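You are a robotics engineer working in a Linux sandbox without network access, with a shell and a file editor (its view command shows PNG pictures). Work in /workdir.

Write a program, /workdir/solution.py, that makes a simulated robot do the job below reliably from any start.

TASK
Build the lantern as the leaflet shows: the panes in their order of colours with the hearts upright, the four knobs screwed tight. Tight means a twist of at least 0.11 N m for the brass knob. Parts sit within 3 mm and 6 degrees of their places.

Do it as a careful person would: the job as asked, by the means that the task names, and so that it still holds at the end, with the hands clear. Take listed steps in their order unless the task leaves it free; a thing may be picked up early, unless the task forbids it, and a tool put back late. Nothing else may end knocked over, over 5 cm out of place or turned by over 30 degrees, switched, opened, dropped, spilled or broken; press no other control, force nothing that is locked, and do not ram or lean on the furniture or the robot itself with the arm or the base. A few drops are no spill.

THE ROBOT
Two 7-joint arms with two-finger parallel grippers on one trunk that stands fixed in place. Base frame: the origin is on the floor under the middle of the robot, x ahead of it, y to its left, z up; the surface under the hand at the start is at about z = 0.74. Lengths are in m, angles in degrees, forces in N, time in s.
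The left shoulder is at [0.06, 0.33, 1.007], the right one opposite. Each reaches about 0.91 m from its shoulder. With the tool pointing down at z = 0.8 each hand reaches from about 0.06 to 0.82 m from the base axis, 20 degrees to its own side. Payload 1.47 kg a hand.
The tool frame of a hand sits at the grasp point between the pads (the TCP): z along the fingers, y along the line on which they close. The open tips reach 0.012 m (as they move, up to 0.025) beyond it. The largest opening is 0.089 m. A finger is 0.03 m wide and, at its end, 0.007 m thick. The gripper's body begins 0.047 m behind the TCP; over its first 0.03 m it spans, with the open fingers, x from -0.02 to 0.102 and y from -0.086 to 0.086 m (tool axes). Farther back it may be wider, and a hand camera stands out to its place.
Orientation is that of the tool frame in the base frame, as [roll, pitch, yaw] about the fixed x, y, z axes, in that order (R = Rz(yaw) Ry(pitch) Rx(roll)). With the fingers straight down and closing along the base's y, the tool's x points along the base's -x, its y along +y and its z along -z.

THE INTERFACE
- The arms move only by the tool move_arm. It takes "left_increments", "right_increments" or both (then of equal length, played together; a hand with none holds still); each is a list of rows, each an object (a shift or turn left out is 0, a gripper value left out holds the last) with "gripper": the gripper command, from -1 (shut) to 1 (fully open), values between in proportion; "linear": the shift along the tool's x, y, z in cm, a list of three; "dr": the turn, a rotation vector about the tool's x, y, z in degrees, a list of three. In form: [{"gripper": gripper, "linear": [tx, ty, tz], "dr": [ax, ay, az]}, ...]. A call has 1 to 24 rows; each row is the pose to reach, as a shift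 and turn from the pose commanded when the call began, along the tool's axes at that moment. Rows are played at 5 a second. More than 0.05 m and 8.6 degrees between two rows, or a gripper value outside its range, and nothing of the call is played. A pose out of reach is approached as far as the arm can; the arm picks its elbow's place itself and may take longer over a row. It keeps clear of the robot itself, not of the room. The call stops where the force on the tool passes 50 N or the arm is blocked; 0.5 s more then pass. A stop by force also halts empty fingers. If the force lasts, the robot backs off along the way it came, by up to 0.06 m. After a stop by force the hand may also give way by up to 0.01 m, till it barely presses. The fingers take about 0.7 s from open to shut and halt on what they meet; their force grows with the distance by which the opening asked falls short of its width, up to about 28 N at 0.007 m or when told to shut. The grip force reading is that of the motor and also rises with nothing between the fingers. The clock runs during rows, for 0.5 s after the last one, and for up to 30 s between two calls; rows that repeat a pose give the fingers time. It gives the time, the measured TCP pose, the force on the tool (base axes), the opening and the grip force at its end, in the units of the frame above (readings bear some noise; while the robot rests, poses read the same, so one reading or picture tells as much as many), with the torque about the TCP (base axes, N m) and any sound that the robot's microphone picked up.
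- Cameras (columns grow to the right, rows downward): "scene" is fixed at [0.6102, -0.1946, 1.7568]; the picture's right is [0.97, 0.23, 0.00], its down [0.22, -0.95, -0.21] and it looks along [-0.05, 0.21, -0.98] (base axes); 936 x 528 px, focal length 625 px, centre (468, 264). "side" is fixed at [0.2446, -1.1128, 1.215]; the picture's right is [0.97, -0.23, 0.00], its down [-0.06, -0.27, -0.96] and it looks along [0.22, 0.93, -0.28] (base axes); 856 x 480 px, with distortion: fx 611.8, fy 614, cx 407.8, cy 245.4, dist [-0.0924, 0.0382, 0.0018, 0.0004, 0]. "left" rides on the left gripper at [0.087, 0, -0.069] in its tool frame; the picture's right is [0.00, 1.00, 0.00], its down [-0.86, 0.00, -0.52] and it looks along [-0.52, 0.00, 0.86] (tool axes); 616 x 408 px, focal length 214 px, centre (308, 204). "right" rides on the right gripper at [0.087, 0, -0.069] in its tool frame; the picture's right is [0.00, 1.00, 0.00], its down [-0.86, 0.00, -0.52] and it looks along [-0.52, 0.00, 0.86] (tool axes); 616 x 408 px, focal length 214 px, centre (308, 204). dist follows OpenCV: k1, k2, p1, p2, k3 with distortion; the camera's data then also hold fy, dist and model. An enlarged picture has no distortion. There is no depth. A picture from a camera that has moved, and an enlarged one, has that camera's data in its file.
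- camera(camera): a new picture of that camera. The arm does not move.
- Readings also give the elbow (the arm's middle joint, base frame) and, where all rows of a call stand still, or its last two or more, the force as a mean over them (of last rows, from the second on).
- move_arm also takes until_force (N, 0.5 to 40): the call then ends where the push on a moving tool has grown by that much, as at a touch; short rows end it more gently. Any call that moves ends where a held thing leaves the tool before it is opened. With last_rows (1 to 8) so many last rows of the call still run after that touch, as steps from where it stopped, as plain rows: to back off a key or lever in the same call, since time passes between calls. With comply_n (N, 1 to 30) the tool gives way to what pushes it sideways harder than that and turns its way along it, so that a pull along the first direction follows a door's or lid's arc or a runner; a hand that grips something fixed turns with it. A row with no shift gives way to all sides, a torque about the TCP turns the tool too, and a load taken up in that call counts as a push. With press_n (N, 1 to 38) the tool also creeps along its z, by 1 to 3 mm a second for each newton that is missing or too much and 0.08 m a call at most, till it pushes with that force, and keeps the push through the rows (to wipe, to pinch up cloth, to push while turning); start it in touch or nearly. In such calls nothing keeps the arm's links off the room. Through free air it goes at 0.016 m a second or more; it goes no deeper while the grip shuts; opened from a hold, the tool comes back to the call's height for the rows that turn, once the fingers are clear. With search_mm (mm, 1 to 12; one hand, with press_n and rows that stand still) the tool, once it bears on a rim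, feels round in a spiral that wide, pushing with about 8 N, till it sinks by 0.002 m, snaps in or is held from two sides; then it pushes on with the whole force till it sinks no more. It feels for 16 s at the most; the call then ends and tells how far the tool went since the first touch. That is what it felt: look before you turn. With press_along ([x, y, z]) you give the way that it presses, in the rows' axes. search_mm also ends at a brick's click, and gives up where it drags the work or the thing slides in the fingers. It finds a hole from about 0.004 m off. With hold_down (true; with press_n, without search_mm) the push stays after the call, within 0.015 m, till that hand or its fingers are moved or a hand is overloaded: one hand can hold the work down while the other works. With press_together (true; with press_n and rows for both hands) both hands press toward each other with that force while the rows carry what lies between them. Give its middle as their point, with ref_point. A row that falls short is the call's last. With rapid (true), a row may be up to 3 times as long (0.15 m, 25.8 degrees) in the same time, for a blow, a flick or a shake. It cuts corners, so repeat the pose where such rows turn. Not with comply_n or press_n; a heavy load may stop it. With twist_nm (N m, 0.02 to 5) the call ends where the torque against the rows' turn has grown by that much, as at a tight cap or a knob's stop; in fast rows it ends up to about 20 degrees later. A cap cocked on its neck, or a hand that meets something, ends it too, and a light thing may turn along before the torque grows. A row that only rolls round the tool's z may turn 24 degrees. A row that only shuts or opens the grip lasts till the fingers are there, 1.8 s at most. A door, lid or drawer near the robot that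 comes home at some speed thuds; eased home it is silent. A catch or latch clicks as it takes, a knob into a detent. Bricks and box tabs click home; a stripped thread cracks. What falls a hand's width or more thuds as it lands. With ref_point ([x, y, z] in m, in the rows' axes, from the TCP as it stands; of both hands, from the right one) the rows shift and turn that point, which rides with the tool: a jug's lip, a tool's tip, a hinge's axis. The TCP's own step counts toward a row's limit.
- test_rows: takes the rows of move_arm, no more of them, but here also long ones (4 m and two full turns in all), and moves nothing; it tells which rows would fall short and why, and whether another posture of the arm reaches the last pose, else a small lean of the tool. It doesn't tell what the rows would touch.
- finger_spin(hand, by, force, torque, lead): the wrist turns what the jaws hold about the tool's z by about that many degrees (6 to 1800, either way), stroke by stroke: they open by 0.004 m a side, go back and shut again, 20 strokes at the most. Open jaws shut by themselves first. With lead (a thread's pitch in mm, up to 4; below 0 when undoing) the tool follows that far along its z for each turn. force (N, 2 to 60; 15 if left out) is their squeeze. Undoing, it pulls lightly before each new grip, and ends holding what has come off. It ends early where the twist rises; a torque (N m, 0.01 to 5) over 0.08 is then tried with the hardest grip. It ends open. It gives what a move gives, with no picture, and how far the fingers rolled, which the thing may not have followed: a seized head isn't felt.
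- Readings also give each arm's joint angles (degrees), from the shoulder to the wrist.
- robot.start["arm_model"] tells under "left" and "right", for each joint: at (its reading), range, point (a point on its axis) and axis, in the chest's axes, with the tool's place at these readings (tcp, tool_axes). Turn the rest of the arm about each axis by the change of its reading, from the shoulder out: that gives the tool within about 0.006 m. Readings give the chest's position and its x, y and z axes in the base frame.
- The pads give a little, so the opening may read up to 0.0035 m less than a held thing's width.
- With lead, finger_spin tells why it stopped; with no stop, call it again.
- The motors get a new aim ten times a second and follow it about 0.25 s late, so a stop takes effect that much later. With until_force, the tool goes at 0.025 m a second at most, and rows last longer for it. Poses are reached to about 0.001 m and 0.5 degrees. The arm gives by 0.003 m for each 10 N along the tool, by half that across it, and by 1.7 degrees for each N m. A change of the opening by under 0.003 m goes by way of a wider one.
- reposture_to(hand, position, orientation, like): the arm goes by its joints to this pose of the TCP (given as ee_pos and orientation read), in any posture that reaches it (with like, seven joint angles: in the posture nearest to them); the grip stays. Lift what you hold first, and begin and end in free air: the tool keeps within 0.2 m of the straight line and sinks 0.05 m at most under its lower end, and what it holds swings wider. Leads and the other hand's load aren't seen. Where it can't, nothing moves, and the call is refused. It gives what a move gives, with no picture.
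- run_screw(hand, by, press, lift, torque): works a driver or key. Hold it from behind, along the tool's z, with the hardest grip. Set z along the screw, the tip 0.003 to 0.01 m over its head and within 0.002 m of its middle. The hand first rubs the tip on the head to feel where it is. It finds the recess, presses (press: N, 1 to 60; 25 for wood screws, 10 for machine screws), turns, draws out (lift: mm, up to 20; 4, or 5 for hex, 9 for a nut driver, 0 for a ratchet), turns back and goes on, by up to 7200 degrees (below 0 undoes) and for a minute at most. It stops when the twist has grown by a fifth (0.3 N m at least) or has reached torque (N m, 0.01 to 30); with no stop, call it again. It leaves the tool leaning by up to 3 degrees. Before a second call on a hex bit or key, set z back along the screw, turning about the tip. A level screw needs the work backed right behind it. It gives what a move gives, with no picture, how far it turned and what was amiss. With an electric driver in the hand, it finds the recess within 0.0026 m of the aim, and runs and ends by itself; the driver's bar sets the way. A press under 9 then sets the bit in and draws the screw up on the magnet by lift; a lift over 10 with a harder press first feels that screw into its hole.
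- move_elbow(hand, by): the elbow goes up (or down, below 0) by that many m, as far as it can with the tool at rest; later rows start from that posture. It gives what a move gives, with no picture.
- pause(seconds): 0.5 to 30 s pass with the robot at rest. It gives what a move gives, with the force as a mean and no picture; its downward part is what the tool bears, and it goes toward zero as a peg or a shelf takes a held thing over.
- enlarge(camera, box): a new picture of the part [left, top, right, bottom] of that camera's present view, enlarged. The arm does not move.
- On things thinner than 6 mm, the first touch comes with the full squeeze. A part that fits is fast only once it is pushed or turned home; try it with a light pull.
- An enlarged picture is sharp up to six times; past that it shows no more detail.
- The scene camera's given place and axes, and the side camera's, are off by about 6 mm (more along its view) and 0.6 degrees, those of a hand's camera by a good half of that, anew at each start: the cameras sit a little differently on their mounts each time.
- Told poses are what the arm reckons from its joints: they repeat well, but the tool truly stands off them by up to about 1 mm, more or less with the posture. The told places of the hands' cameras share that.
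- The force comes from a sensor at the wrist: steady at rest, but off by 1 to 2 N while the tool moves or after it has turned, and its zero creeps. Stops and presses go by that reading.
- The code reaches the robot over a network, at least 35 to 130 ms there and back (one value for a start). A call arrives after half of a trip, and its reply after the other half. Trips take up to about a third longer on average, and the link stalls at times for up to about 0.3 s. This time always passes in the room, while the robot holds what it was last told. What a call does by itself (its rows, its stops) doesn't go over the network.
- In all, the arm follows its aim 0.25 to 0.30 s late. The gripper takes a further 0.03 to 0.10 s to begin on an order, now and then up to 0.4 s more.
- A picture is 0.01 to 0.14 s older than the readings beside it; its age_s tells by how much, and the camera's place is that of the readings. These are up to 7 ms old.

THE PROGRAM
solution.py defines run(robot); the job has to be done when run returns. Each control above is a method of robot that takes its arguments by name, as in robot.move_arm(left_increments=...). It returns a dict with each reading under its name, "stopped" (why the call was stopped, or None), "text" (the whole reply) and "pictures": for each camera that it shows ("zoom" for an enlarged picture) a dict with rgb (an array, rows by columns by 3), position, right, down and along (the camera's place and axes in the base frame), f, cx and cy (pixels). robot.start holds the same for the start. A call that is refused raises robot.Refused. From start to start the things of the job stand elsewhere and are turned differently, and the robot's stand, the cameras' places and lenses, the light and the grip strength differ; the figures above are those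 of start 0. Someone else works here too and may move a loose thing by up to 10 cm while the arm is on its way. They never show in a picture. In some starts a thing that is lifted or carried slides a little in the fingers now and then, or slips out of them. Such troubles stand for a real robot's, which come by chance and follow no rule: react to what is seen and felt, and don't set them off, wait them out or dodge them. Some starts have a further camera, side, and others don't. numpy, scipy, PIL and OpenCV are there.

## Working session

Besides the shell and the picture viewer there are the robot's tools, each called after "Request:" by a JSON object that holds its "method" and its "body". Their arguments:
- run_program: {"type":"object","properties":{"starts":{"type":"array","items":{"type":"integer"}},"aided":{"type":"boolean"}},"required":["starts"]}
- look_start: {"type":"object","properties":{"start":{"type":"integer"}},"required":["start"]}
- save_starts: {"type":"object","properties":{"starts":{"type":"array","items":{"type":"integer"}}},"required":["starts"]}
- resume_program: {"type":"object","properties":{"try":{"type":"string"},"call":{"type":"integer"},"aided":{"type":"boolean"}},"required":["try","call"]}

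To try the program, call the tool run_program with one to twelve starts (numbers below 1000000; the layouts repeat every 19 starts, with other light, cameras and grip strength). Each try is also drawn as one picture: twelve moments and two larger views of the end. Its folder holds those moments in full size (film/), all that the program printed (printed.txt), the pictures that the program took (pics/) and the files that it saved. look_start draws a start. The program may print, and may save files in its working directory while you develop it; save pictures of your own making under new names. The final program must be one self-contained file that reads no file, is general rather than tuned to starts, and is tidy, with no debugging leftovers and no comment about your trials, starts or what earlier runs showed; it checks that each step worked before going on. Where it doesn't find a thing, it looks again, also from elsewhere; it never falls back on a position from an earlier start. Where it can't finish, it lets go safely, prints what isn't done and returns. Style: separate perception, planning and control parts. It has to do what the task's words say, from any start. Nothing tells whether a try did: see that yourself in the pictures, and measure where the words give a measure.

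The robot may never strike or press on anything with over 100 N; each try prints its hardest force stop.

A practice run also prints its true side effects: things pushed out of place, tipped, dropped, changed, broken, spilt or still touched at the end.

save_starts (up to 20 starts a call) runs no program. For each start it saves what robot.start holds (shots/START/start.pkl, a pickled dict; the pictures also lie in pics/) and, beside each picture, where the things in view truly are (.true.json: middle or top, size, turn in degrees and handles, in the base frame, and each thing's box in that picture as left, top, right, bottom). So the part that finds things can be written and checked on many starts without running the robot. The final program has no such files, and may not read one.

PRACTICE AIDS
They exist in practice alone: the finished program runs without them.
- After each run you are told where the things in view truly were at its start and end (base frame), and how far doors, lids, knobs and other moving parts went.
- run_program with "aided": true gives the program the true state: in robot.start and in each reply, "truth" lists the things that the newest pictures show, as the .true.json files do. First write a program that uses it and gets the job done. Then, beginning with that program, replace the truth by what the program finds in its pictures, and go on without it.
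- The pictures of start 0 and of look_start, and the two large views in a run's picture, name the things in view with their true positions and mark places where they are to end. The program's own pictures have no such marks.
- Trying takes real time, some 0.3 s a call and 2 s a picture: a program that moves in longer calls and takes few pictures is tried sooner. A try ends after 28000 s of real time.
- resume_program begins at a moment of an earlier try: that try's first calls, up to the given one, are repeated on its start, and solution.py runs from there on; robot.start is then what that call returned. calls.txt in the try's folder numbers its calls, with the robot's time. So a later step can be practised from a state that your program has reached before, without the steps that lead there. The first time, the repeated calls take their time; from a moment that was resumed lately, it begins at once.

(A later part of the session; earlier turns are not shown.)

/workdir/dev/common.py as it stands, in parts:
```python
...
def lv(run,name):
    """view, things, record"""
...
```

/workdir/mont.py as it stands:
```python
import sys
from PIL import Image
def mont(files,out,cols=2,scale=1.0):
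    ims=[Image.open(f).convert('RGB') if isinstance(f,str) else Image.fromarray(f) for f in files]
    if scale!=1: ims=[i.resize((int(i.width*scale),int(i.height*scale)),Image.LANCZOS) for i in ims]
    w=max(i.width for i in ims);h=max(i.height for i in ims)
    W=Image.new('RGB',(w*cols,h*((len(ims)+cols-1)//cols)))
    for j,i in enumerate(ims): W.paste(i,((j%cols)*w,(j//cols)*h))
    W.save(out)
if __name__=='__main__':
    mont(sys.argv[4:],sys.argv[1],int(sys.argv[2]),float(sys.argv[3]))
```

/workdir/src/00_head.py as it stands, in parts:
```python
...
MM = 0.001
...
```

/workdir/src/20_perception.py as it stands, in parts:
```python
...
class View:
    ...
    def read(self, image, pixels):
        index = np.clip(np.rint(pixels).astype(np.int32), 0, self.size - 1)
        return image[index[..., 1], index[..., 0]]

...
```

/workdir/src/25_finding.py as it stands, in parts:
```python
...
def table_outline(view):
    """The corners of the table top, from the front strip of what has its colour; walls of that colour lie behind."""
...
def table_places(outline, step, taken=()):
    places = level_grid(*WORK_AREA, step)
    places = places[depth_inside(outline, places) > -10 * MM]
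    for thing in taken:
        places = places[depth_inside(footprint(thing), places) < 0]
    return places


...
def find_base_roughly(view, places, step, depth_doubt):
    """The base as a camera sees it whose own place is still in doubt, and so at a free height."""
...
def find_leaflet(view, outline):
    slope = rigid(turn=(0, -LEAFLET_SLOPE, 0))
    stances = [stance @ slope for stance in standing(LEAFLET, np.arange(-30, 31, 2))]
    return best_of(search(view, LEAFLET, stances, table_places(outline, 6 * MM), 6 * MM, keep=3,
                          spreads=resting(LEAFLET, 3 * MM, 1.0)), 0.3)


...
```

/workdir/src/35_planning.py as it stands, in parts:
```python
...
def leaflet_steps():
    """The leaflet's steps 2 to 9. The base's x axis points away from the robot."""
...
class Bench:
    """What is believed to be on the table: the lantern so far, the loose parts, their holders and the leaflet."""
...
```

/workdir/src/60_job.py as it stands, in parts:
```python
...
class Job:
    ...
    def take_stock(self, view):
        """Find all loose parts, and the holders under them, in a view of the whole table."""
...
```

Request:
{"method": "run_program", "body": {"starts": [100,101,102,106,107,113,96,110,111,97,108,112], "aided": true}}

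```text
start 100: the program ran to its end; ended at 1114 s after 575 calls; force stops 0; side effects: ln yellow is still touched; picture: runs/012_start100/film.png
truly, at the start (base frame, m): lantern base middle [0.659, -0.027, 0.806], turned -89.0 degrees; grooved post middle [0.592, 0.139, 0.802], turned -55.0 degrees; grooved post middle [0.626, 0.09, 0.802], turned 35.0 degrees; grooved post middle [0.641, 0.173, 0.802], turned -55.0 degrees; grooved post middle [0.675, 0.124, 0.802], turned -145.0 degrees; red pane middle [0.658, -0.173, 0.799], turned -77.0 degrees; yellow pane middle [0.571, -0.193, 0.799], turned -77.0 degrees; blue pane middle [0.702, -0.162, 0.799], turned -77.0 degrees; green pane middle [0.615, -0.183, 0.799], turned -77.0 degrees; battery tea light middle [0.521, 0.184, 0.759], turned -18.0 degrees; roof frame middle [0.677, 0.35, 0.764], turned -91.0 degrees; brass knob middle [0.52, -0.27, 0.753], turned 116.0 degrees; brass knob middle [0.515, -0.148, 0.753], turned -115.0 degrees; brass knob middle [0.721, -0.313, 0.753], turned -143.0 degrees; brass knob middle [0.539, -0.038, 0.753], turned 160.0 degrees; post stand middle [0.634, 0.132, 0.757], turned -55.0 degrees
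truly, at the end (base frame, m): lantern base middle [0.549, -0.007, 0.806], turned -88.0 degrees; grooved post middle [0.595, -0.051, 0.808], turned 96.0 degrees; grooved post middle [0.593, 0.04, 0.808], turned -179.0 degrees; grooved post middle [0.505, -0.053, 0.811], turned 33.0 degrees; grooved post middle [0.503, 0.037, 0.808], turned -87.0 degrees; red pane middle [0.674, -0.169, 0.799], turned -77.0 degrees; yellow pane middle [0.551, -0.054, 0.908], turned 2.0 degrees; blue pane middle [0.594, -0.005, 0.807], turned -89.0 degrees; green pane middle [0.548, 0.039, 0.807], turned 2.0 degrees; battery tea light middle [0.55, -0.007, 0.777], turned -16.0 degrees; roof frame middle [0.677, 0.35, 0.764], turned -91.0 degrees; brass knob middle [0.52, -0.27, 0.753], turned 116.0 degrees; brass knob middle [0.515, -0.148, 0.753], turned -115.0 degrees; brass knob middle [0.721, -0.313, 0.753], turned -143.0 degrees; brass knob middle [0.64, -0.28, 0.753], turned -169.0 degrees; pane rack middle [0.652, -0.174, 0.754], turned -77.0 degrees
Trouble: the pane's first corner doesn't find its groove
Trouble: the pane's second corner doesn't find its groove
Trouble: the pane's first corner doesn't find its groove
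Not done: the pane's first corner doesn't find its groove

start 101: the program ran to its end; ended at 1483 s after 682 calls; force stops 0; side effects: ln knob1 is still touched; ln knob3 is still touched; picture: runs/012_start101/film.png
truly, at the start (base frame, m): lantern base middle [0.636, 0.036, 0.806], turned 47.0 degrees; grooved post middle [0.631, 0.226, 0.802], turned -92.0 degrees; grooved post middle [0.629, 0.166, 0.802], turned -2.0 degrees; grooved post middle [0.691, 0.224, 0.802], turned -92.0 degrees; grooved post middle [0.689, 0.164, 0.802], turned 178.0 degrees; red pane middle [0.6, -0.179, 0.799], turned -94.0 degrees; yellow pane middle [0.51, -0.172, 0.799], turned -94.0 degrees; blue pane middle [0.645, -0.183, 0.799], turned -94.0 degrees; green pane middle [0.555, -0.176, 0.799], turned -94.0 degrees; battery tea light middle [0.502, 0.26, 0.759], turned 174.0 degrees; roof frame middle [0.619, 0.355, 0.764], turned -100.0 degrees; brass knob middle [0.646, -0.111, 0.753], turned 144.0 degrees; brass knob middle [0.664, -0.265, 0.753], turned -24.0 degrees; brass knob middle [0.503, 0.006, 0.753], turned -100.0 degrees; brass knob middle [0.595, -0.295, 0.753], turned -132.0 degrees; post stand middle [0.66, 0.195, 0.757], turned -92.0 degrees
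truly, at the end (base frame, m): lantern base middle [0.586, -0.007, 0.806], turned 20.0 degrees; grooved post middle [0.528, 0.019, 0.808], turned -72.0 degrees; grooved post middle [0.613, 0.05, 0.808], turned -159.0 degrees; grooved post middle [0.643, -0.035, 0.808], turned 110.0 degrees; grooved post middle [0.558, -0.065, 0.808], turned 20.0 degrees; red pane middle [0.571, 0.034, 0.807], turned 20.0 degrees; yellow pane middle [0.543, -0.023, 0.807], turned -70.0 degrees; blue pane middle [0.6, -0.05, 0.807], turned -160.0 degrees; green pane middle [0.628, 0.007, 0.807], turned -70.0 degrees; battery tea light middle [0.586, -0.007, 0.777], turned 150.0 degrees; roof frame middle [0.585, -0.008, 0.862], turned -160.0 degrees; brass knob middle [0.646, -0.111, 0.753], turned 144.0 degrees; brass knob middle [0.555, -0.066, 0.905], turned -68.0 degrees; brass knob middle [0.643, -0.034, 0.879], turned -86.0 degrees; brass knob middle [0.559, -0.065, 0.879], turned 84.0 degrees; pane rack middle [0.578, -0.177, 0.754], turned -94.0 degrees
Trouble: the lantern is not where it was seen
Trouble: the lantern is not where it was seen
Trouble: the knob doesn't go onto its rod
Not done: the knob doesn't go onto its rod

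start 102: the program did not end by itself; ended at 15 s after 14 calls; force stops 0; side effects: none; picture: runs/012_start102/film.png
truly, at the start (base frame, m): lantern base middle [0.607, 0.076, 0.806], turned -90.0 degrees; grooved post middle [0.452, 0.267, 0.802], turned -84.0 degrees; grooved post middle [0.459, 0.207, 0.802], turned 6.0 degrees; grooved post middle [0.512, 0.274, 0.802], turned -84.0 degrees; grooved post middle [0.518, 0.214, 0.802], turned -174.0 degrees; red pane middle [0.569, -0.108, 0.799], turned -93.0 degrees; yellow pane middle [0.48, -0.103, 0.799], turned -93.0 degrees; blue pane middle [0.614, -0.11, 0.799], turned -93.0 degrees; green pane middle [0.525, -0.106, 0.799], turned -93.0 degrees; battery tea light middle [0.49, 0.096, 0.759], turned 35.0 degrees; roof frame middle [0.504, 0.405, 0.764], turned -90.0 degrees; brass knob middle [0.547, -0.229, 0.753], turned 79.0 degrees; brass knob middle [0.75, -0.251, 0.753], turned -124.0 degrees; brass knob middle [0.552, -0.021, 0.753], turned -60.0 degrees; brass knob middle [0.498, -0.006, 0.753], turned -132.0 degrees; pane rack middle [0.547, -0.107, 0.754], turned -93.0 degrees
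truly, at the end (base frame, m): lantern base middle [0.607, 0.076, 0.806], turned -90.0 degrees; grooved post middle [0.452, 0.267, 0.802], turned -84.0 degrees; grooved post middle [0.459, 0.207, 0.802], turned 6.0 degrees; grooved post middle [0.512, 0.274, 0.802], turned -84.0 degrees; grooved post middle [0.518, 0.214, 0.802], turned -174.0 degrees; red pane middle [0.569, -0.108, 0.799], turned -93.0 degrees; yellow pane middle [0.48, -0.103, 0.799], turned -93.0 degrees; blue pane middle [0.614, -0.11, 0.799], turned -93.0 degrees; green pane middle [0.525, -0.106, 0.799], turned -93.0 degrees; battery tea light middle [0.49, 0.096, 0.759], turned 35.0 degrees; roof frame middle [0.504, 0.405, 0.764], turned -90.0 degrees; brass knob middle [0.547, -0.229, 0.753], turned 79.0 degrees; brass knob middle [0.75, -0.251, 0.753], turned -124.0 degrees; brass knob middle [0.552, -0.021, 0.753], turned -60.0 degrees; brass knob middle [0.498, -0.006, 0.753], turned -132.0 degrees; roof rest middle [0.504, 0.405, 0.75], turned -90.0 degrees

start 106: the program ran to its end; ended at 901 s after 357 calls; force stops 1, the hardest at 56 N; side effects: ln roof is still touched; ln knob2 is still touched; picture: runs/012_start106/film.png
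truly, at the start (base frame, m): lantern base middle [0.669, -0.01, 0.806], turned -49.0 degrees; grooved post middle [0.589, 0.193, 0.802], turned -108.0 degrees; grooved post middle [0.571, 0.136, 0.802], turned -18.0 degrees; grooved post middle [0.646, 0.175, 0.802], turned -108.0 degrees; grooved post middle [0.628, 0.118, 0.802], turned 162.0 degrees; red pane middle [0.703, -0.154, 0.799], turned -85.0 degrees; yellow pane middle [0.614, -0.161, 0.799], turned -85.0 degrees; blue pane middle [0.748, -0.15, 0.799], turned -85.0 degrees; green pane middle [0.658, -0.157, 0.799], turned -85.0 degrees; battery tea light middle [0.545, -0.025, 0.759], turned -2.0 degrees; roof frame middle [0.637, 0.319, 0.764], turned -108.0 degrees; brass knob middle [0.726, -0.293, 0.753], turned -143.0 degrees; brass knob middle [0.676, -0.236, 0.753], turned -38.0 degrees; brass knob middle [0.54, -0.172, 0.753], turned -125.0 degrees; brass knob middle [0.572, -0.278, 0.753], turned 50.0 degrees; post stand middle [0.609, 0.156, 0.757], turned -108.0 degrees
truly, at the end (base frame, m): lantern base middle [0.523, -0.221, 0.817], turned -54.0 degrees; grooved post middle [0.513, -0.284, 0.809], turned 36.0 degrees; grooved post middle [0.586, -0.231, 0.808], turned 125.0 degrees; grooved post middle [0.461, -0.213, 0.828], turned -54.0 degrees; grooved post middle [0.534, -0.159, 0.827], turned -143.0 degrees; red pane middle [0.487, -0.249, 0.818], turned -54.0 degrees; yellow pane middle [0.549, -0.258, 0.808], turned 36.0 degrees; blue pane middle [0.561, -0.195, 0.817], turned -54.0 degrees; green pane middle [0.498, -0.186, 0.827], turned 36.0 degrees; battery tea light middle [0.52, -0.217, 0.788], turned 79.0 degrees; roof frame middle [0.531, -0.231, 0.871], turned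 -144.0 degrees; brass knob middle [0.726, -0.293, 0.753], turned -143.0 degrees; brass knob middle [0.676, -0.236, 0.753], turned -38.0 degrees; brass knob middle [0.544, -0.171, 0.897], turned 50.0 degrees; brass knob middle [0.572, -0.278, 0.753], turned 50.0 degrees; pane rack middle [0.681, -0.155, 0.754], turned -85.0 degrees
Trouble: the knob turns without getting tight
Not done: the left hand was stopped: stopped in row 24 (left hand): the force on the tool passed its limit at 56 N (the readings are from after the stop); the commanded pose is now the measured one

start 107: the program did not end by itself; ended at 29 s after 16 calls; force stops 0; side effects: none; picture: runs/012_start107/film.png
truly, at the start (base frame, m): lantern base middle [0.637, 0.192, 0.806], turned -100.0 degrees; grooved post middle [0.609, 0.37, 0.802], turned -78.0 degrees; grooved post middle [0.621, 0.312, 0.802], turned 12.0 degrees; grooved post middle [0.667, 0.383, 0.802], turned -78.0 degrees; grooved post middle [0.68, 0.324, 0.802], turned -168.0 degrees; red pane middle [0.587, -0.01, 0.799], turned -96.0 degrees; yellow pane middle [0.498, 0.0, 0.799], turned -96.0 degrees; blue pane middle [0.632, -0.014, 0.799], turned -96.0 degrees; green pane middle [0.542, -0.005, 0.799], turned -96.0 degrees; battery tea light middle [0.514, 0.224, 0.759], turned -142.0 degrees; roof frame middle [0.622, 0.5, 0.764], turned -95.0 degrees; brass knob middle [0.719, -0.135, 0.753], turned -150.0 degrees; brass knob middle [0.599, -0.091, 0.753], turned 162.0 degrees; brass knob middle [0.516, -0.099, 0.753], turned -14.0 degrees; brass knob middle [0.558, -0.158, 0.753], turned 139.0 degrees; pane rack middle [0.565, -0.007, 0.754], turned -96.0 degrees
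truly, at the end (base frame, m): lantern base middle [0.637, 0.192, 0.806], turned -100.0 degrees; grooved post middle [0.609, 0.37, 0.802], turned -78.0 degrees; grooved post middle [0.621, 0.312, 0.802], turned 12.0 degrees; grooved post middle [0.667, 0.383, 0.802], turned -78.0 degrees; grooved post middle [0.68, 0.324, 0.802], turned -168.0 degrees; red pane middle [0.587, -0.01, 0.799], turned -96.0 degrees; yellow pane middle [0.498, 0.0, 0.799], turned -96.0 degrees; blue pane middle [0.632, -0.014, 0.799], turned -96.0 degrees; green pane middle [0.542, -0.005, 0.799], turned -96.0 degrees; battery tea light middle [0.514, 0.224, 0.759], turned -142.0 degrees; roof frame middle [0.622, 0.5, 0.764], turned -95.0 degrees; brass knob middle [0.719, -0.135, 0.753], turned -150.0 degrees; brass knob middle [0.599, -0.091, 0.753], turned 162.0 degrees; brass knob middle [0.516, -0.099, 0.753], turned -14.0 degrees; brass knob middle [0.558, -0.158, 0.753], turned 139.0 degrees; roof rest middle [0.622, 0.5, 0.75], turned -95.0 degrees

start 113: the program did not end by itself; ended at 65 s after 35 calls; force stops 0; side effects: none; picture: runs/012_start113/film.png
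truly, at the start (base frame, m): lantern base middle [0.635, 0.083, 0.806], turned -73.0 degrees; grooved post middle [0.609, 0.277, 0.802], turned -85.0 degrees; grooved post middle [0.614, 0.218, 0.802], turned 5.0 degrees; grooved post middle [0.668, 0.282, 0.802], turned -85.0 degrees; grooved post middle [0.674, 0.223, 0.802], turned -175.0 degrees; red pane middle [0.651, -0.063, 0.799], turned -100.0 degrees; yellow pane middle [0.562, -0.047, 0.799], turned -100.0 degrees; blue pane middle [0.696, -0.07, 0.799], turned -100.0 degrees; green pane middle [0.607, -0.055, 0.799], turned -100.0 degrees; battery tea light middle [0.52, 0.115, 0.759], turned -100.0 degrees; roof frame middle [0.607, 0.421, 0.764], turned -120.0 degrees; brass knob middle [0.646, -0.175, 0.753], turned -137.0 degrees; brass knob middle [0.542, -0.143, 0.753], turned -9.0 degrees; brass knob middle [0.756, -0.156, 0.753], turned 53.0 degrees; brass knob middle [0.823, -0.136, 0.753], turned -101.0 degrees; post stand middle [0.641, 0.25, 0.757], turned -85.0 degrees
truly, at the end (base frame, m): lantern base middle [0.635, 0.083, 0.806], turned -73.0 degrees; grooved post middle [0.609, 0.277, 0.802], turned -85.0 degrees; grooved post middle [0.614, 0.218, 0.802], turned 5.0 degrees; grooved post middle [0.668, 0.282, 0.802], turned -85.0 degrees; grooved post middle [0.674, 0.223, 0.802], turned -175.0 degrees; red pane middle [0.651, -0.063, 0.799], turned -100.0 degrees; yellow pane middle [0.562, -0.047, 0.799], turned -100.0 degrees; blue pane middle [0.696, -0.07, 0.799], turned -100.0 degrees; green pane middle [0.607, -0.055, 0.799], turned -100.0 degrees; battery tea light middle [0.52, 0.115, 0.759], turned -100.0 degrees; roof frame middle [0.607, 0.421, 0.764], turned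 -120.0 degrees; brass knob middle [0.646, -0.175, 0.753], turned -137.0 degrees; brass knob middle [0.542, -0.143, 0.753], turned -9.0 degrees; brass knob middle [0.756, -0.156, 0.753], turned 53.0 degrees; brass knob middle [0.823, -0.136, 0.753], turned -101.0 degrees; pane rack middle [0.629, -0.059, 0.754], turned -100.0 degrees

start 96: the program ran to its end; ended at 1003 s after 425 calls; force stops 1, the hardest at 74 N; side effects: ln roof is still touched; ln knob1 is still touched; picture: runs/012_start96/film.png
truly, at the start (base frame, m): lantern base middle [0.634, 0.072, 0.806], turned -100.0 degrees; grooved post middle [0.624, 0.282, 0.802], turned -93.0 degrees; grooved post middle [0.62, 0.222, 0.802], turned -3.0 degrees; grooved post middle [0.684, 0.278, 0.802], turned -93.0 degrees; grooved post middle [0.68, 0.218, 0.802], turned 177.0 degrees; red pane middle [0.647, -0.135, 0.799], turned -89.0 degrees; yellow pane middle [0.557, -0.136, 0.799], turned -89.0 degrees; blue pane middle [0.692, -0.134, 0.799], turned -89.0 degrees; green pane middle [0.602, -0.135, 0.799], turned -89.0 degrees; battery tea light middle [0.518, 0.112, 0.759], turned -8.0 degrees; roof frame middle [0.647, 0.41, 0.764], turned -99.0 degrees; brass knob middle [0.578, -0.251, 0.753], turned 159.0 degrees; brass knob middle [0.63, -0.065, 0.753], turned 10.0 degrees; brass knob middle [0.691, -0.055, 0.753], turned 156.0 degrees; brass knob middle [0.691, -0.211, 0.753], turned 27.0 degrees; pane rack middle [0.625, -0.135, 0.754], turned -89.0 degrees
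truly, at the end (base frame, m): lantern base middle [0.584, -0.091, 0.81], turned -112.0 degrees; grooved post middle [0.559, -0.032, 0.808], turned -112.0 degrees; grooved post middle [0.644, -0.066, 0.809], turned 158.0 degrees; grooved post middle [0.525, -0.116, 0.814], turned -21.0 degrees; grooved post middle [0.61, -0.149, 0.815], turned 66.0 degrees; red pane middle [0.542, -0.075, 0.811], turned -112.0 degrees; yellow pane middle [0.568, -0.133, 0.814], turned -21.0 degrees; blue pane middle [0.626, -0.108, 0.812], turned -112.0 degrees; green pane middle [0.602, -0.049, 0.808], turned -22.0 degrees; battery tea light middle [0.583, -0.094, 0.781], turned -63.0 degrees; roof frame middle [0.585, -0.086, 0.866], turned -112.0 degrees; brass knob middle [0.578, -0.251, 0.753], turned 159.0 degrees; brass knob middle [0.644, -0.061, 0.88], turned -154.0 degrees; brass knob middle [0.691, -0.055, 0.753], turned 156.0 degrees; brass knob middle [0.693, -0.221, 0.753], turned 25.0 degrees; pane rack middle [0.619, -0.195, 0.754], turned -78.0 degrees
Trouble: the post slipped out of the fingers
Trouble: the red pane slipped out of the fingers
Trouble: the knob turns without getting tight
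Not done: the left hand was stopped: stopped in row 19 (left hand): the force on the tool passed its limit at 74 N (the readings are from after the stop); the commanded pose is now the measured one

start 110: the program ran to its end; ended at 675 s after 320 calls; force stops 1, the hardest at 58 N; side effects: ln roof is still touched; ln knob2 is still touched; picture: runs/012_start110/film.png
truly, at the start (base frame, m): lantern base middle [0.599, 0.034, 0.806], turned -92.0 degrees; grooved post middle [0.513, 0.285, 0.802], turned -92.0 degrees; grooved post middle [0.511, 0.225, 0.802], turned -2.0 degrees; grooved post middle [0.573, 0.283, 0.802], turned -92.0 degrees; grooved post middle [0.571, 0.223, 0.802], turned 178.0 degrees; red pane middle [0.548, -0.123, 0.799], turned -98.0 degrees; yellow pane middle [0.459, -0.111, 0.799], turned -98.0 degrees; blue pane middle [0.592, -0.129, 0.799], turned -98.0 degrees; green pane middle [0.503, -0.117, 0.799], turned -98.0 degrees; battery tea light middle [0.521, 0.159, 0.759], turned -130.0 degrees; roof frame middle [0.584, 0.4, 0.764], turned -96.0 degrees; brass knob middle [0.494, -0.041, 0.753], turned -24.0 degrees; brass knob middle [0.55, -0.243, 0.753], turned -33.0 degrees; brass knob middle [0.473, -0.222, 0.753], turned 108.0 degrees; brass knob middle [0.47, 0.025, 0.753], turned -155.0 degrees; pane rack middle [0.525, -0.12, 0.754], turned -98.0 degrees
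truly, at the end (base frame, m): lantern base middle [0.528, -0.223, 0.818], turned 28.0 degrees; grooved post middle [0.589, -0.242, 0.809], turned 117.0 degrees; grooved post middle [0.51, -0.283, 0.808], turned 25.0 degrees; grooved post middle [0.467, -0.206, 0.831], turned -62.0 degrees; grooved post middle [0.548, -0.165, 0.831], turned -151.0 degrees; red pane middle [0.549, -0.262, 0.808], turned 28.0 degrees; yellow pane middle [0.569, -0.203, 0.819], turned 118.0 degrees; blue pane middle [0.509, -0.185, 0.831], turned 27.0 degrees; green pane middle [0.489, -0.245, 0.819], turned -61.0 degrees; battery tea light middle [0.525, -0.218, 0.79], turned -11.0 degrees; roof frame middle [0.536, -0.237, 0.873], turned 28.0 degrees; brass knob middle [0.721, -0.22, 0.753], turned -69.0 degrees; brass knob middle [0.542, -0.282, 0.753], turned 47.0 degrees; brass knob middle [0.476, -0.224, 0.904], turned 120.0 degrees; brass knob middle [0.47, 0.025, 0.753], turned -155.0 degrees; pane rack middle [0.429, -0.231, 0.754], turned -151.0 degrees
Trouble: the lantern is not where it was seen
Not done: the left hand was stopped: stopped in row 18 (left hand): the force on the tool passed its limit at 58 N (the readings are from after the stop); the commanded pose is now the measured one

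start 111: the program ran to its end; ended at 1287 s after 575 calls; force stops 1, the hardest at 50 N; side effects: ln roof is still touched; ln knob3 is still touched; picture: runs/012_start111/film.png
truly, at the start (base frame, m): lantern base middle [0.531, -0.042, 0.806], turned -108.0 degrees; grooved post middle [0.566, 0.163, 0.802], turned -93.0 degrees; grooved post middle [0.563, 0.103, 0.802], turned -3.0 degrees; grooved post middle [0.626, 0.16, 0.802], turned -93.0 degrees; grooved post middle [0.623, 0.1, 0.802], turned 177.0 degrees; red pane middle [0.579, -0.254, 0.799], turned -104.0 degrees; yellow pane middle [0.492, -0.233, 0.799], turned -104.0 degrees; blue pane middle [0.623, -0.265, 0.799], turned -104.0 degrees; green pane middle [0.535, -0.244, 0.799], turned -104.0 degrees; battery tea light middle [0.707, 0.216, 0.759], turned -173.0 degrees; roof frame middle [0.486, 0.293, 0.764], turned -73.0 degrees; brass knob middle [0.752, -0.341, 0.753], turned -135.0 degrees; brass knob middle [0.73, -0.282, 0.753], turned 84.0 degrees; brass knob middle [0.51, -0.16, 0.753], turned -105.0 degrees; brass knob middle [0.514, -0.36, 0.753], turned 173.0 degrees; pane rack middle [0.557, -0.249, 0.754], turned -104.0 degrees
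truly, at the end (base frame, m): lantern base middle [0.577, -0.38, 0.833], turned 27.0 degrees; grooved post middle [0.597, -0.32, 0.834], turned -152.0 degrees; grooved post middle [0.516, -0.36, 0.834], turned -63.0 degrees; grooved post middle [0.638, -0.4, 0.834], turned 116.0 degrees; grooved post middle [0.556, -0.44, 0.834], turned 28.0 degrees; red pane middle [0.598, -0.42, 0.833], turned 26.0 degrees; yellow pane middle [0.618, -0.36, 0.833], turned 117.0 degrees; blue pane middle [0.557, -0.34, 0.833], turned 26.0 degrees; green pane middle [0.536, -0.4, 0.834], turned 116.0 degrees; battery tea light middle [0.578, -0.38, 0.803], turned -83.0 degrees; roof frame middle [0.577, -0.379, 0.888], turned 26.0 degrees; brass knob middle [0.752, -0.341, 0.753], turned -135.0 degrees; brass knob middle [0.73, -0.282, 0.753], turned 84.0 degrees; brass knob middle [0.492, -0.192, 0.753], turned -128.0 degrees; brass knob middle [0.516, -0.36, 0.905], turned -79.0 degrees; pane rack middle [0.558, -0.354, 0.754], turned -151.0 degrees
truly, parts that move: light switch rocker turns from -7 (shut) to 7 (open) degrees: 7 at the start, 7 to 7 on the way, 7 at the end
Trouble: the tea light has moved
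Trouble: the tea light is not where it was seen
Trouble: the pane's second corner doesn't find its groove
Trouble: the pane's first corner doesn't find its groove
Trouble: the knob turns without getting tight
Not done: the right hand was stopped: stopped in row 13 (right hand): the force on the tool passed its limit at 50 N (the readings are from after the stop); the commanded pose is now the measured one

start 97: the program ran to its end; ended at 872 s after 422 calls; force stops 0; side effects: ln yellow is still touched; picture: runs/012_start97/film.png
truly, at the start (base frame, m): lantern base middle [0.567, 0.075, 0.806], turned 112.0 degrees; grooved post middle [0.575, 0.274, 0.802], turned -87.0 degrees; grooved post middle [0.578, 0.214, 0.802], turned 3.0 degrees; grooved post middle [0.635, 0.277, 0.802], turned -87.0 degrees; grooved post middle [0.638, 0.217, 0.802], turned -177.0 degrees; red pane middle [0.567, -0.11, 0.799], turned -90.0 degrees; yellow pane middle [0.477, -0.11, 0.799], turned -90.0 degrees; blue pane middle [0.613, -0.11, 0.799], turned -90.0 degrees; green pane middle [0.523, -0.11, 0.799], turned -90.0 degrees; battery tea light middle [0.48, 0.202, 0.759], turned 124.0 degrees; roof frame middle [0.655, 0.393, 0.764], turned -84.0 degrees; brass knob middle [0.644, -0.034, 0.753], turned -145.0 degrees; brass knob middle [0.505, -0.213, 0.753], turned 28.0 degrees; brass knob middle [0.618, -0.177, 0.753], turned -87.0 degrees; brass knob middle [0.562, -0.226, 0.753], turned 98.0 degrees; pane rack middle [0.545, -0.11, 0.754], turned -90.0 degrees
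truly, at the end (base frame, m): lantern base middle [0.55, 0.058, 0.806], turned 114.0 degrees; grooved post middle [0.528, 0.0, 0.808], turned 28.0 degrees; grooved post middle [0.49, 0.081, 0.808], turned -64.0 degrees; grooved post middle [0.572, 0.118, 0.808], turned -156.0 degrees; grooved post middle [0.61, 0.036, 0.808], turned 116.0 degrees; red pane middle [0.577, -0.111, 0.799], turned -91.0 degrees; yellow pane middle [0.575, 0.019, 0.919], turned -156.0 degrees; blue pane middle [0.59, 0.077, 0.807], turned -65.0 degrees; green pane middle [0.531, 0.099, 0.807], turned -156.0 degrees; battery tea light middle [0.55, 0.058, 0.777], turned 104.0 degrees; roof frame middle [0.655, 0.393, 0.764], turned -84.0 degrees; brass knob middle [0.644, -0.034, 0.753], turned -145.0 degrees; brass knob middle [0.505, -0.213, 0.753], turned 28.0 degrees; brass knob middle [0.618, -0.177, 0.753], turned -87.0 degrees; brass knob middle [0.562, -0.226, 0.753], turned 98.0 degrees; pane rack middle [0.551, -0.111, 0.754], turned -91.0 degrees
Trouble: the yellow pane sticks on its way down
Trouble: the yellow pane sticks on its way down
Trouble: the pane's first corner doesn't find its groove
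Not done: the pane's first corner doesn't find its groove

start 108: the program did not end by itself; ended at 70 s after 36 calls; force stops 0; side effects: none; picture: runs/012_start108/film.png
truly, at the start (base frame, m): lantern base middle [0.54, 0.044, 0.806], turned -15.0 degrees; grooved post middle [0.481, 0.25, 0.802], turned -101.0 degrees; grooved post middle [0.469, 0.192, 0.802], turned -11.0 degrees; grooved post middle [0.54, 0.239, 0.802], turned -101.0 degrees; grooved post middle [0.528, 0.18, 0.802], turned 169.0 degrees; red pane middle [0.596, -0.102, 0.799], turned -90.0 degrees; yellow pane middle [0.506, -0.102, 0.799], turned -90.0 degrees; blue pane middle [0.641, -0.103, 0.799], turned -90.0 degrees; green pane middle [0.551, -0.102, 0.799], turned -90.0 degrees; battery tea light middle [0.415, 0.008, 0.759], turned 174.0 degrees; roof frame middle [0.651, 0.388, 0.764], turned -69.0 degrees; brass knob middle [0.691, -0.236, 0.753], turned -62.0 degrees; brass knob middle [0.573, -0.249, 0.753], turned 75.0 degrees; brass knob middle [0.686, -0.182, 0.753], turned 62.0 degrees; brass knob middle [0.426, -0.185, 0.753], turned -127.0 degrees; post stand middle [0.504, 0.215, 0.757], turned -101.0 degrees
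truly, at the end (base frame, m): lantern base middle [0.54, 0.044, 0.806], turned -15.0 degrees; grooved post middle [0.481, 0.25, 0.802], turned -101.0 degrees; grooved post middle [0.469, 0.192, 0.802], turned -11.0 degrees; grooved post middle [0.54, 0.239, 0.802], turned -101.0 degrees; grooved post middle [0.528, 0.18, 0.802], turned 169.0 degrees; red pane middle [0.596, -0.102, 0.799], turned -90.0 degrees; yellow pane middle [0.506, -0.102, 0.799], turned -90.0 degrees; blue pane middle [0.641, -0.103, 0.799], turned -90.0 degrees; green pane middle [0.551, -0.102, 0.799], turned -90.0 degrees; battery tea light middle [0.415, 0.008, 0.759], turned 174.0 degrees; roof frame middle [0.651, 0.388, 0.764], turned -69.0 degrees; brass knob middle [0.691, -0.236, 0.753], turned -62.0 degrees; brass knob middle [0.573, -0.249, 0.753], turned 75.0 degrees; brass knob middle [0.686, -0.182, 0.753], turned 62.0 degrees; brass knob middle [0.426, -0.185, 0.753], turned -127.0 degrees; post stand middle [0.504, 0.215, 0.757], turned -101.0 degrees

start 112: the program ran to its end; ended at 422 s after 159 calls; force stops 0; side effects: ln light on the floor; picture: runs/012_start112/film.png
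truly, at the start (base frame, m): lantern base middle [0.511, -0.054, 0.806], turned -143.0 degrees; grooved post middle [0.553, 0.129, 0.802], turned -92.0 degrees; grooved post middle [0.551, 0.069, 0.802], turned -2.0 degrees; grooved post middle [0.613, 0.127, 0.802], turned -92.0 degrees; grooved post middle [0.611, 0.067, 0.802], turned 178.0 degrees; red pane middle [0.606, -0.197, 0.799], turned -82.0 degrees; yellow pane middle [0.517, -0.21, 0.799], turned -82.0 degrees; blue pane middle [0.651, -0.191, 0.799], turned -82.0 degrees; green pane middle [0.562, -0.204, 0.799], turned -82.0 degrees; battery tea light middle [0.44, 0.128, 0.759], turned -50.0 degrees; roof frame middle [0.517, 0.294, 0.764], turned -81.0 degrees; brass knob middle [0.678, -0.275, 0.753], turned 126.0 degrees; brass knob middle [0.491, -0.288, 0.753], turned 127.0 degrees; brass knob middle [0.449, -0.263, 0.753], turned -85.0 degrees; brass knob middle [0.474, -0.345, 0.753], turned 23.0 degrees; post stand middle [0.582, 0.098, 0.757], turned -92.0 degrees
truly, at the end (base frame, m): lantern base middle [0.51, -0.053, 0.806], turned -143.0 degrees; grooved post middle [0.447, -0.043, 0.808], turned -53.0 degrees; grooved post middle [0.501, -0.116, 0.808], turned 38.0 degrees; grooved post middle [0.518, 0.01, 0.808], turned -143.0 degrees; grooved post middle [0.573, -0.062, 0.808], turned 127.0 degrees; red pane middle [0.606, -0.197, 0.799], turned -82.0 degrees; yellow pane middle [0.517, -0.21, 0.799], turned -82.0 degrees; blue pane middle [0.651, -0.191, 0.799], turned -82.0 degrees; green pane middle [0.562, -0.204, 0.799], turned -82.0 degrees; battery tea light middle [0.858, 2.021, 0.018], turned -69.0 degrees; roof frame middle [0.517, 0.294, 0.764], turned -81.0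 degrees; brass knob middle [0.678, -0.275, 0.753], turned 126.0 degrees; brass knob middle [0.491, -0.288, 0.753], turned 127.0 degrees; brass knob middle [0.449, -0.263, 0.753], turned -85.0 degrees; brass knob middle [0.474, -0.345, 0.753], turned 23.0 degrees; roof rest middle [0.517, 0.294, 0.75], turned -81.0 degrees
Trouble: the tea light slipped out of the fingers
Trouble: the tea light is not where it was seen
Trouble: the tea light is not where it was seen
Not done: the tea light is not where it was seen
```

```bash
cd /workdir; free -m; for s in 102 107 113 108; do echo "== $s"; cat runs/012_start$s/printed.txt | tail -3 | cut -c1-300; tail -n 2 runs/012_start$s/log.txt | cut -c1-150; tail -n 1 runs/012_start$s/calls.txt; done; dmesg 2>/dev/null | tail -5 | cut -c1-200; ls runs/012_start102
```

```text
               total        used        free      shared  buff/cache   available
Mem:            3984         349        3389          13         469        3635
Swap:              0           0           0
== 102
  14 #6 ===== get_ready
14 15.2 s enlarge
== 107
  14 #6 ===== get_ready
16 28.6 s enlarge
== 113
  65 #35 calib [-3.62 -0.43 2.44|-0.12 -0.24 -0.05] base [634.6 83.1 740.0|-0.0 0.0 16.8] 0.82
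  65 #35 calib [2.01 -6.55 -3.68|-0.29 0.05 0.48] base [634.6 83.0 740.0|-0.0 0.0 16.9] 0.96
35 65.0 s enlarge
== 108
  70 #36 calib [3.11 1.00 5.95|-0.04 0.17 0.09] base [540.7 43.8 740.0|-0.0 0.0 -15.3] 0.86
  70 #36 calib [5.49 -13.14 -9.70|-0.42 -0.56 0.21] base [540.7 43.7 740.0|-0.0 0.0 -15.2] 0.99
36 70.4 s enlarge
calls.txt
film
film.png
log.txt
pics
printed.txt
solution.py
state6.pkl
v001.png
views.pkl
```

```bash
cd /workdir; for s in 106 96 111 110; do echo "== $s"; sed -n '/===== install back left knob/,$p' runs/012_start$s/log.txt | grep -v "settle\|refind\|lantern v" | cut -c1-130 | head -22; done
```

```text
== 106
 698 #284 ===== install back left knob
 714 #292   feel False off [-0.3 -0.4  0.3] F [ 0.  -0.2  0.2] w 38.1
 718 #294 took left knob [540.7 -171.9 740.1|-0.2 -0.1 -0.0] 1.00 cost 0.7 w 21.6 j3 23
 726 #297 inhand v057 d [ 0.1 -0.1 -0.1] [ 0.   0.2 -0. ] 0.73
 732 #299   feel True off [0.  0.6 3.5] F [0.  0.2 0. ] w 21.6
 739 #301 roll False 335 -> j7 -147 z 900.0 F [-0.4  0.6 -0.1] tw -0.05
 763 #309 roll False 334 -> j7 -146 z 900.0 F [ 0.1  0.7 -0.9] tw -0.01
 784 #314 roll False 334 -> j7 -146 z 899.1 F [1.  1.6 0.1] tw -0.03
 804 #319 roll False 334 -> j7 -145 z 898.5 F [0.8 1.5 0. ] tw -0.03
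 824 #324 roll False 334 -> j7 -146 z 898.3 F [-0.1  0.8 -0.7] tw -0.02
 846 #329 roll False 334 -> j7 -146 z 897.4 F [ 0.8  1.2 -0.2] tw -0.02
 863 #334 STOP stopped in row 10 (left hand): the torque grew by the amount asked; the commanded pose is now the measured one
 863 #334 roll True 334 -> j7 22 z 896.4 F [2.4 1.5 0. ] tw -0.03
 895 #356 TROUBLE the knob turns without getting tight
 901 #357 STOP stopped in row 24 (left hand): the force on the tool passed its limit at 56 N (the readings are from after the stop
 901 #357 TROUBLE the left hand was stopped: stopped in row 24 (left hand): the force on the tool passed its limit at 56 N (the re
== 96
 808 #352 ===== install back left knob
 827 #360   feel False off [ 0.1  0.3 -0.4] F [-0.2  0.3  0.4] w 38.1
 831 #362 took left knob [631.1 -64.8 740.1|-0.1 -0.1 0.0] 0.97 cost 1.3 w 21.6 j3 36
 841 #365 inhand v063 d [ 0.1  0.  -0.2] [ 0.   0.1 -0. ] 0.78
 847 #367   feel True off [0.2 0.  3.6] F [ 0.7 -0.2  0.4] w 21.6
 852 #369 roll False 337 -> j7 -147 z 899.1 F [ 2.7  0.  -0.3] tw 0.03
 875 #377 roll False 336 -> j7 -145 z 898.3 F [ 1.4  0.7 -0.1] tw 0.01
 895 #382 roll False 336 -> j7 -146 z 897.8 F [ 1.2  1.1 -0.3] tw 0.01
 914 #387 roll False 336 -> j7 -146 z 896.5 F [ 1.3  1.  -0.1] tw 0.0
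 932 #392 roll False 336 -> j7 -146 z 896.7 F [1.4 1.3 0. ] tw 0.03
 950 #397 roll False 336 -> j7 -146 z 895.8 F [1.4 0.5 0.2] tw 0.03
 967 #402 STOP stopped in row 11 (left hand): the torque grew by the amount asked; the commanded pose is now the measured one
 967 #402 roll True 336 -> j7 11 z 894.3 F [0.2 1.9 1. ] tw -0.14
 999 #424 TROUBLE the knob turns without getting tight
1003 #425 STOP stopped in row 19 (left hand): the force on the tool passed its limit at 74 N (the readings are from after the stop
1003 #425 TROUBLE the left hand was stopped: stopped in row 19 (left hand): the force on the tool passed its limit at 74 N (the re
== 111
1072 #492 ===== install back left knob
1094 #504   feel False off [-0.1  0.1 -0. ] F [ 0.2  0.1 -0.2] w 38.0
1098 #506 took right knob [514.6 -359.3 740.1|-0.0 0.2 -0.0] 0.90 cost 0.7 w 21.7 j3 2
1112 #510 inhand v069 d [-0.2 -0.1 -0.6] [ 0.  -0.1 -0. ] 0.61
1121 #514   feel True off [0.5 0.1 5.4] F [ 0.8  0.2 -0.9] w 21.7
1126 #517   feel True off [0.2 0.4 3.4] F [-0.5  0.2  0.1] w 21.7
1132 #519 roll False 321 -> j7 -148 z 899.3 F [-2.1  2.4  2.1] tw 0.02
1155 #527 roll False 321 -> j7 -148 z 898.8 F [-0.1  3.1 -1.1] tw 0.02
1174 #532 roll False 322 -> j7 -148 z 897.3 F [-1.3  2.6 -1.9] tw -0.01
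1194 #537 roll False 321 -> j7 -148 z 896.5 F [-0.8  2.4 -2.2] tw -0.01
1208 #541 roll False 321 -> j7 -148 z 896.1 F [-1.   2.3 -0.2] tw -0.01
1226 #546 roll False 321 -> j7 -148 z 895.4 F [-0.4  1.9 -0.5] tw -0.01
1243 #551 STOP stopped in row 13 (right hand): the torque grew by the amount asked; the commanded pose is now the measured one
1243 #551 roll True 321 -> j7 -68 z 895.0 F [-1.5  4.9 -0.9] tw -0.07
1278 #573 TROUBLE the knob turns without getting tight
1287 #575 STOP stopped in row 13 (right hand): the force on the tool passed its limit at 50 N (the readings are from after the sto
1287 #575 TROUBLE the right hand was stopped: stopped in row 13 (right hand): the force on the tool passed its limit at 50 N (the 
== 110
 609 #289 ===== install back left knob
 620 #295   feel False off [ 0.   0.3 -0.2] F [0.6 0.2 0. ] w 38.0
 624 #297 took left knob [474.0 -222.5 739.5|-0.3 -0.1 0.0] 0.88 cost 0.6 w 21.6 j3 5
 629 #299 inhand v057 d [ 0.1 -0.1 -0.5] [ 0.   0.2 -0. ] 0.74
 634 #301   feel True off [ 0.3 -0.4  5.2] F [-0.4 -0.4  0.7] w 21.6
 638 #304   feel True off [-0.4 -0.6  5. ] F [-0.2  0.4  0.4] w 21.6
 642 #307   feel True off [ 0.2 -0.3  5. ] F [0.2 0.2 0.5] w 21.6
 647 #310   feel True off [-0.3  0.2  2.8] F [0.  0.3 0.1] w 21.6
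 653 #312 roll False 330 -> j7 -148 z 898.8 F [1.7 1.8 1.7] tw 0.0
 656 #315 TROUBLE the knob's thread hasn't caught
 668 #319 inhand v058 d [ 1.8 -0.5  2.5] [ 0.  12.1  0. ] 0.66
 668 #319 TROUBLE the lantern is not where it was seen
 675 #320 STOP stopped in row 18 (left hand): the force on the tool passed its limit at 58 N (the readings are from after the stop
 675 #320 TROUBLE the left hand was stopped: stopped in row 18 (left hand): the force on the tool passed its limit at 58 N (the re
```

```bash
cd /workdir; sed -n '/===== install back left knob/,$p' runs/012_start101/log.txt | grep -v "settle\|refind\|roll F\|STOP\|feel" | cut -c1-150 | head -48; ls runs/012_start106/film runs/012_start96/film runs/012_start111/film | tr '\n' ' '; cat > /tmp/t.py <<'E'
exec(open('/workdir/dev/common.py').read())
import resource
M=lambda s:print(s,resource.getrusage(0).ru_maxrss//1024,round(time.process_time(),1))
M('start'); v,T,r=lv('012_start113',1); o=table_outline(v); M('table'); b=find_base_roughly(v,table_places(o,5*MM),5*MM,15*MM); M('base'); l=find_leaflet(v,o); M('leaf')
j=Job.__new__(Job); j.bench=Bench(); j.bench.table=o; j.bench.base=b; j.bench.leaflet=l; j.steps=leaflet_steps(); j.take_stock(v); M('stock')
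E
python3 /tmp/t.py
```

```text
 721 #301 ===== install back left knob
 738 #309 took left knob [509.5 148.5 740.4|-0.2 -0.0 -105.0] 0.90 cost 0.8 w 21.7 j3 12
 743 #311 inhand v058 d [ 0.  -0.  -0.8] [ 0.   0.2 -0. ] 0.77
 743 #311 lantern v058 [0.59 -0.55 0.39|0.02 0.02 -0.02] 0.14 0.00 0.40 0.00 0.00 0.13 0.00 0.00 0.00 0.00 0.99
 866 #348 roll True 338 -> j7 38 z 895.5 F [1.  1.5 0.1] tw -0.09
 874 #354 twists [ 0. 10. 17. 18.]
 877 #357 lantern v059 [-2.05 -1.94 0.33|0.15 0.06 -2.81] 0.89 0.91 0.81 0.01 0.04 0.00 0.00 0.00 0.00 0.00 0.91 0.95
 877 #357 inspect [0.25 -0.44 0.27|0.00 0.01 0.00] 0.98
 877 #357 ===== install back right knob
 904 #372 took right knob [595.3 -294.5 740.3|-0.1 -0.1 0.0] 0.92 cost 0.6 w 21.7 j3 0
 915 #375 inhand v062 d [ 0.1 -0.1 -0.6] [-0.   0.3  0. ] 0.72
 915 #375 lantern v062 [0.89 1.06 -0.54|0.18 -0.07 -0.12] 0.74 0.00 0.70 0.62 0.24 0.00 0.00 0.00 0.00 0.00 0.95 0.00
1039 #412 roll True 322 -> j7 -78 z 894.8 F [ 1.5  1.4 -0.2] tw -0.14
1077 #434 twists [ 0.  3.  0.  2. 13. 14. 15. 17. 11. 17.  7. 12. 12.  7. 10. 16. 15. 17. 20.]
1081 #437 lantern v063 None None
1081 #437 TROUBLE the lantern is not where it was seen
1091 #449 lantern v064 [11.85 16.51 -0.09|0.11 0.04 -22.63] 0.75 0.00 0.68 0.58 0.00 0.70 0.00 0.00 0.00 0.00 0.98 0.73 0.84
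1091 #449 stock knob 663 -266 0.99; knob 645 -111 0.97
1117 #460 took right knob [663.7 -264.6 740.2|-0.1 -0.1 0.0] 0.93 cost 0.8 w 21.7 j3 3
1130 #464 inhand v067 d [-0.9  0.   0.7] [ 0.   0.1 -0. ] 0.76
1130 #464 lantern v067 [0.27 0.91 -0.45|0.19 -0.03 -0.03] 0.67 0.00 0.91 0.62 0.17 0.00 0.00 0.00 0.00 0.00 0.95 0.76 0.60
1184 #499 TROUBLE the knob doesn't go onto its rod
1186 #501 inhand v068 d [-0.6 -0.2 -0.6] [ 0.   0.1 -0. ] 0.42
1186 #501 lantern v068 [0.32 0.20 -0.73|0.19 -0.02 -0.10] 0.65 0.00 0.86 0.59 0.22 0.00 0.00 0.00 0.00 0.00 0.94 0.68 0.74
1242 #536 TROUBLE the knob doesn't go onto its rod
1244 #538 inhand v069 d [-5.4  0.1  0.8] [  0.  -12.3  -0. ] 0.53
1244 #538 lantern v069 None None
1244 #538 TROUBLE the lantern is not where it was seen
1260 #542 inhand v070 d [-3.8  0.  -1.6] [ -0.  -15.5   0. ] 0.61
1278 #559 lantern v071 None None
1278 #559 lantern v071 [-0.20 0.24 0.01|0.09 0.08 -0.01] 0.94 0.00 0.61 0.59 0.00 0.68 0.00 0.00 0.00 0.00 0.95 0.76 0.94
1278 #559 stock knob 661 -273 1.00; knob 645 -111 0.99
1306 #569 took right knob [661.9 -271.9 739.8|-0.2 0.1 -0.0] 0.93 cost 0.8 w 21.7 j3 1
1319 #573 inhand v074 d [-0.8  0.   0.7] [-0.   0.4  0. ] 0.71
1319 #573 lantern v074 [-0.07 0.92 -0.41|0.17 -0.01 0.00] 0.66 0.00 0.88 0.61 0.16 0.00 0.00 0.00 0.00 0.00 0.96 0.76 0.50
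1372 #608 TROUBLE the knob doesn't go onto its rod
1374 #610 inhand v075 d [-0.4 -0.  -0.5] [-0.   0.1 -0. ] 0.51
1374 #610 lantern v075 [0.01 0.09 -0.30|0.17 0.00 -0.30] 0.67 0.00 0.95 0.63 0.17 0.00 0.00 0.00 0.00 0.00 0.95 0.78 0.70
1427 #645 TROUBLE the knob doesn't go onto its rod
1429 #647 inhand v076 d [1.3 0.1 4.9] [-0.  6. -0.] 0.58
1429 #647 lantern v076 [0.02 0.35 -0.49|0.17 -0.01 -0.21] 0.68 0.00 0.96 0.63 0.14 0.00 0.00 0.00 0.00 0.00 0.94 0.79 0.47
1483 #682 TROUBLE the knob doesn't go onto its rod
runs/012_start106/film: 00_0s.png 01_23s.png 02_60s.png 03_156s.png 04_195s.png 05_247s.png 06_314s.png 07_394s.png 08_488s.png 09_605s.png 10_750s.png 11_901s.png  runs/012_start111/film: 00_0s.png 01_42s.png 02_103s.png 03_187s.png 04_236s.png 05_332s.png 06_412s.png 07_567s.png 08_704s.png 09_967s.png 10_1133s.png 11_1287s.png  runs/012_start96/film: 00_0s.png 01_24s.png 02_63s.png 03_161s.png 04_207s.png 05_261s.png 06_332s.png 07_413s.png 08_515s.png 09_670s.png 10_827s.png 11_1003s.png start 94 0.6
table 266 1.0
base 523 6.3
leaf 523 11.0
stock 638 22.1
```

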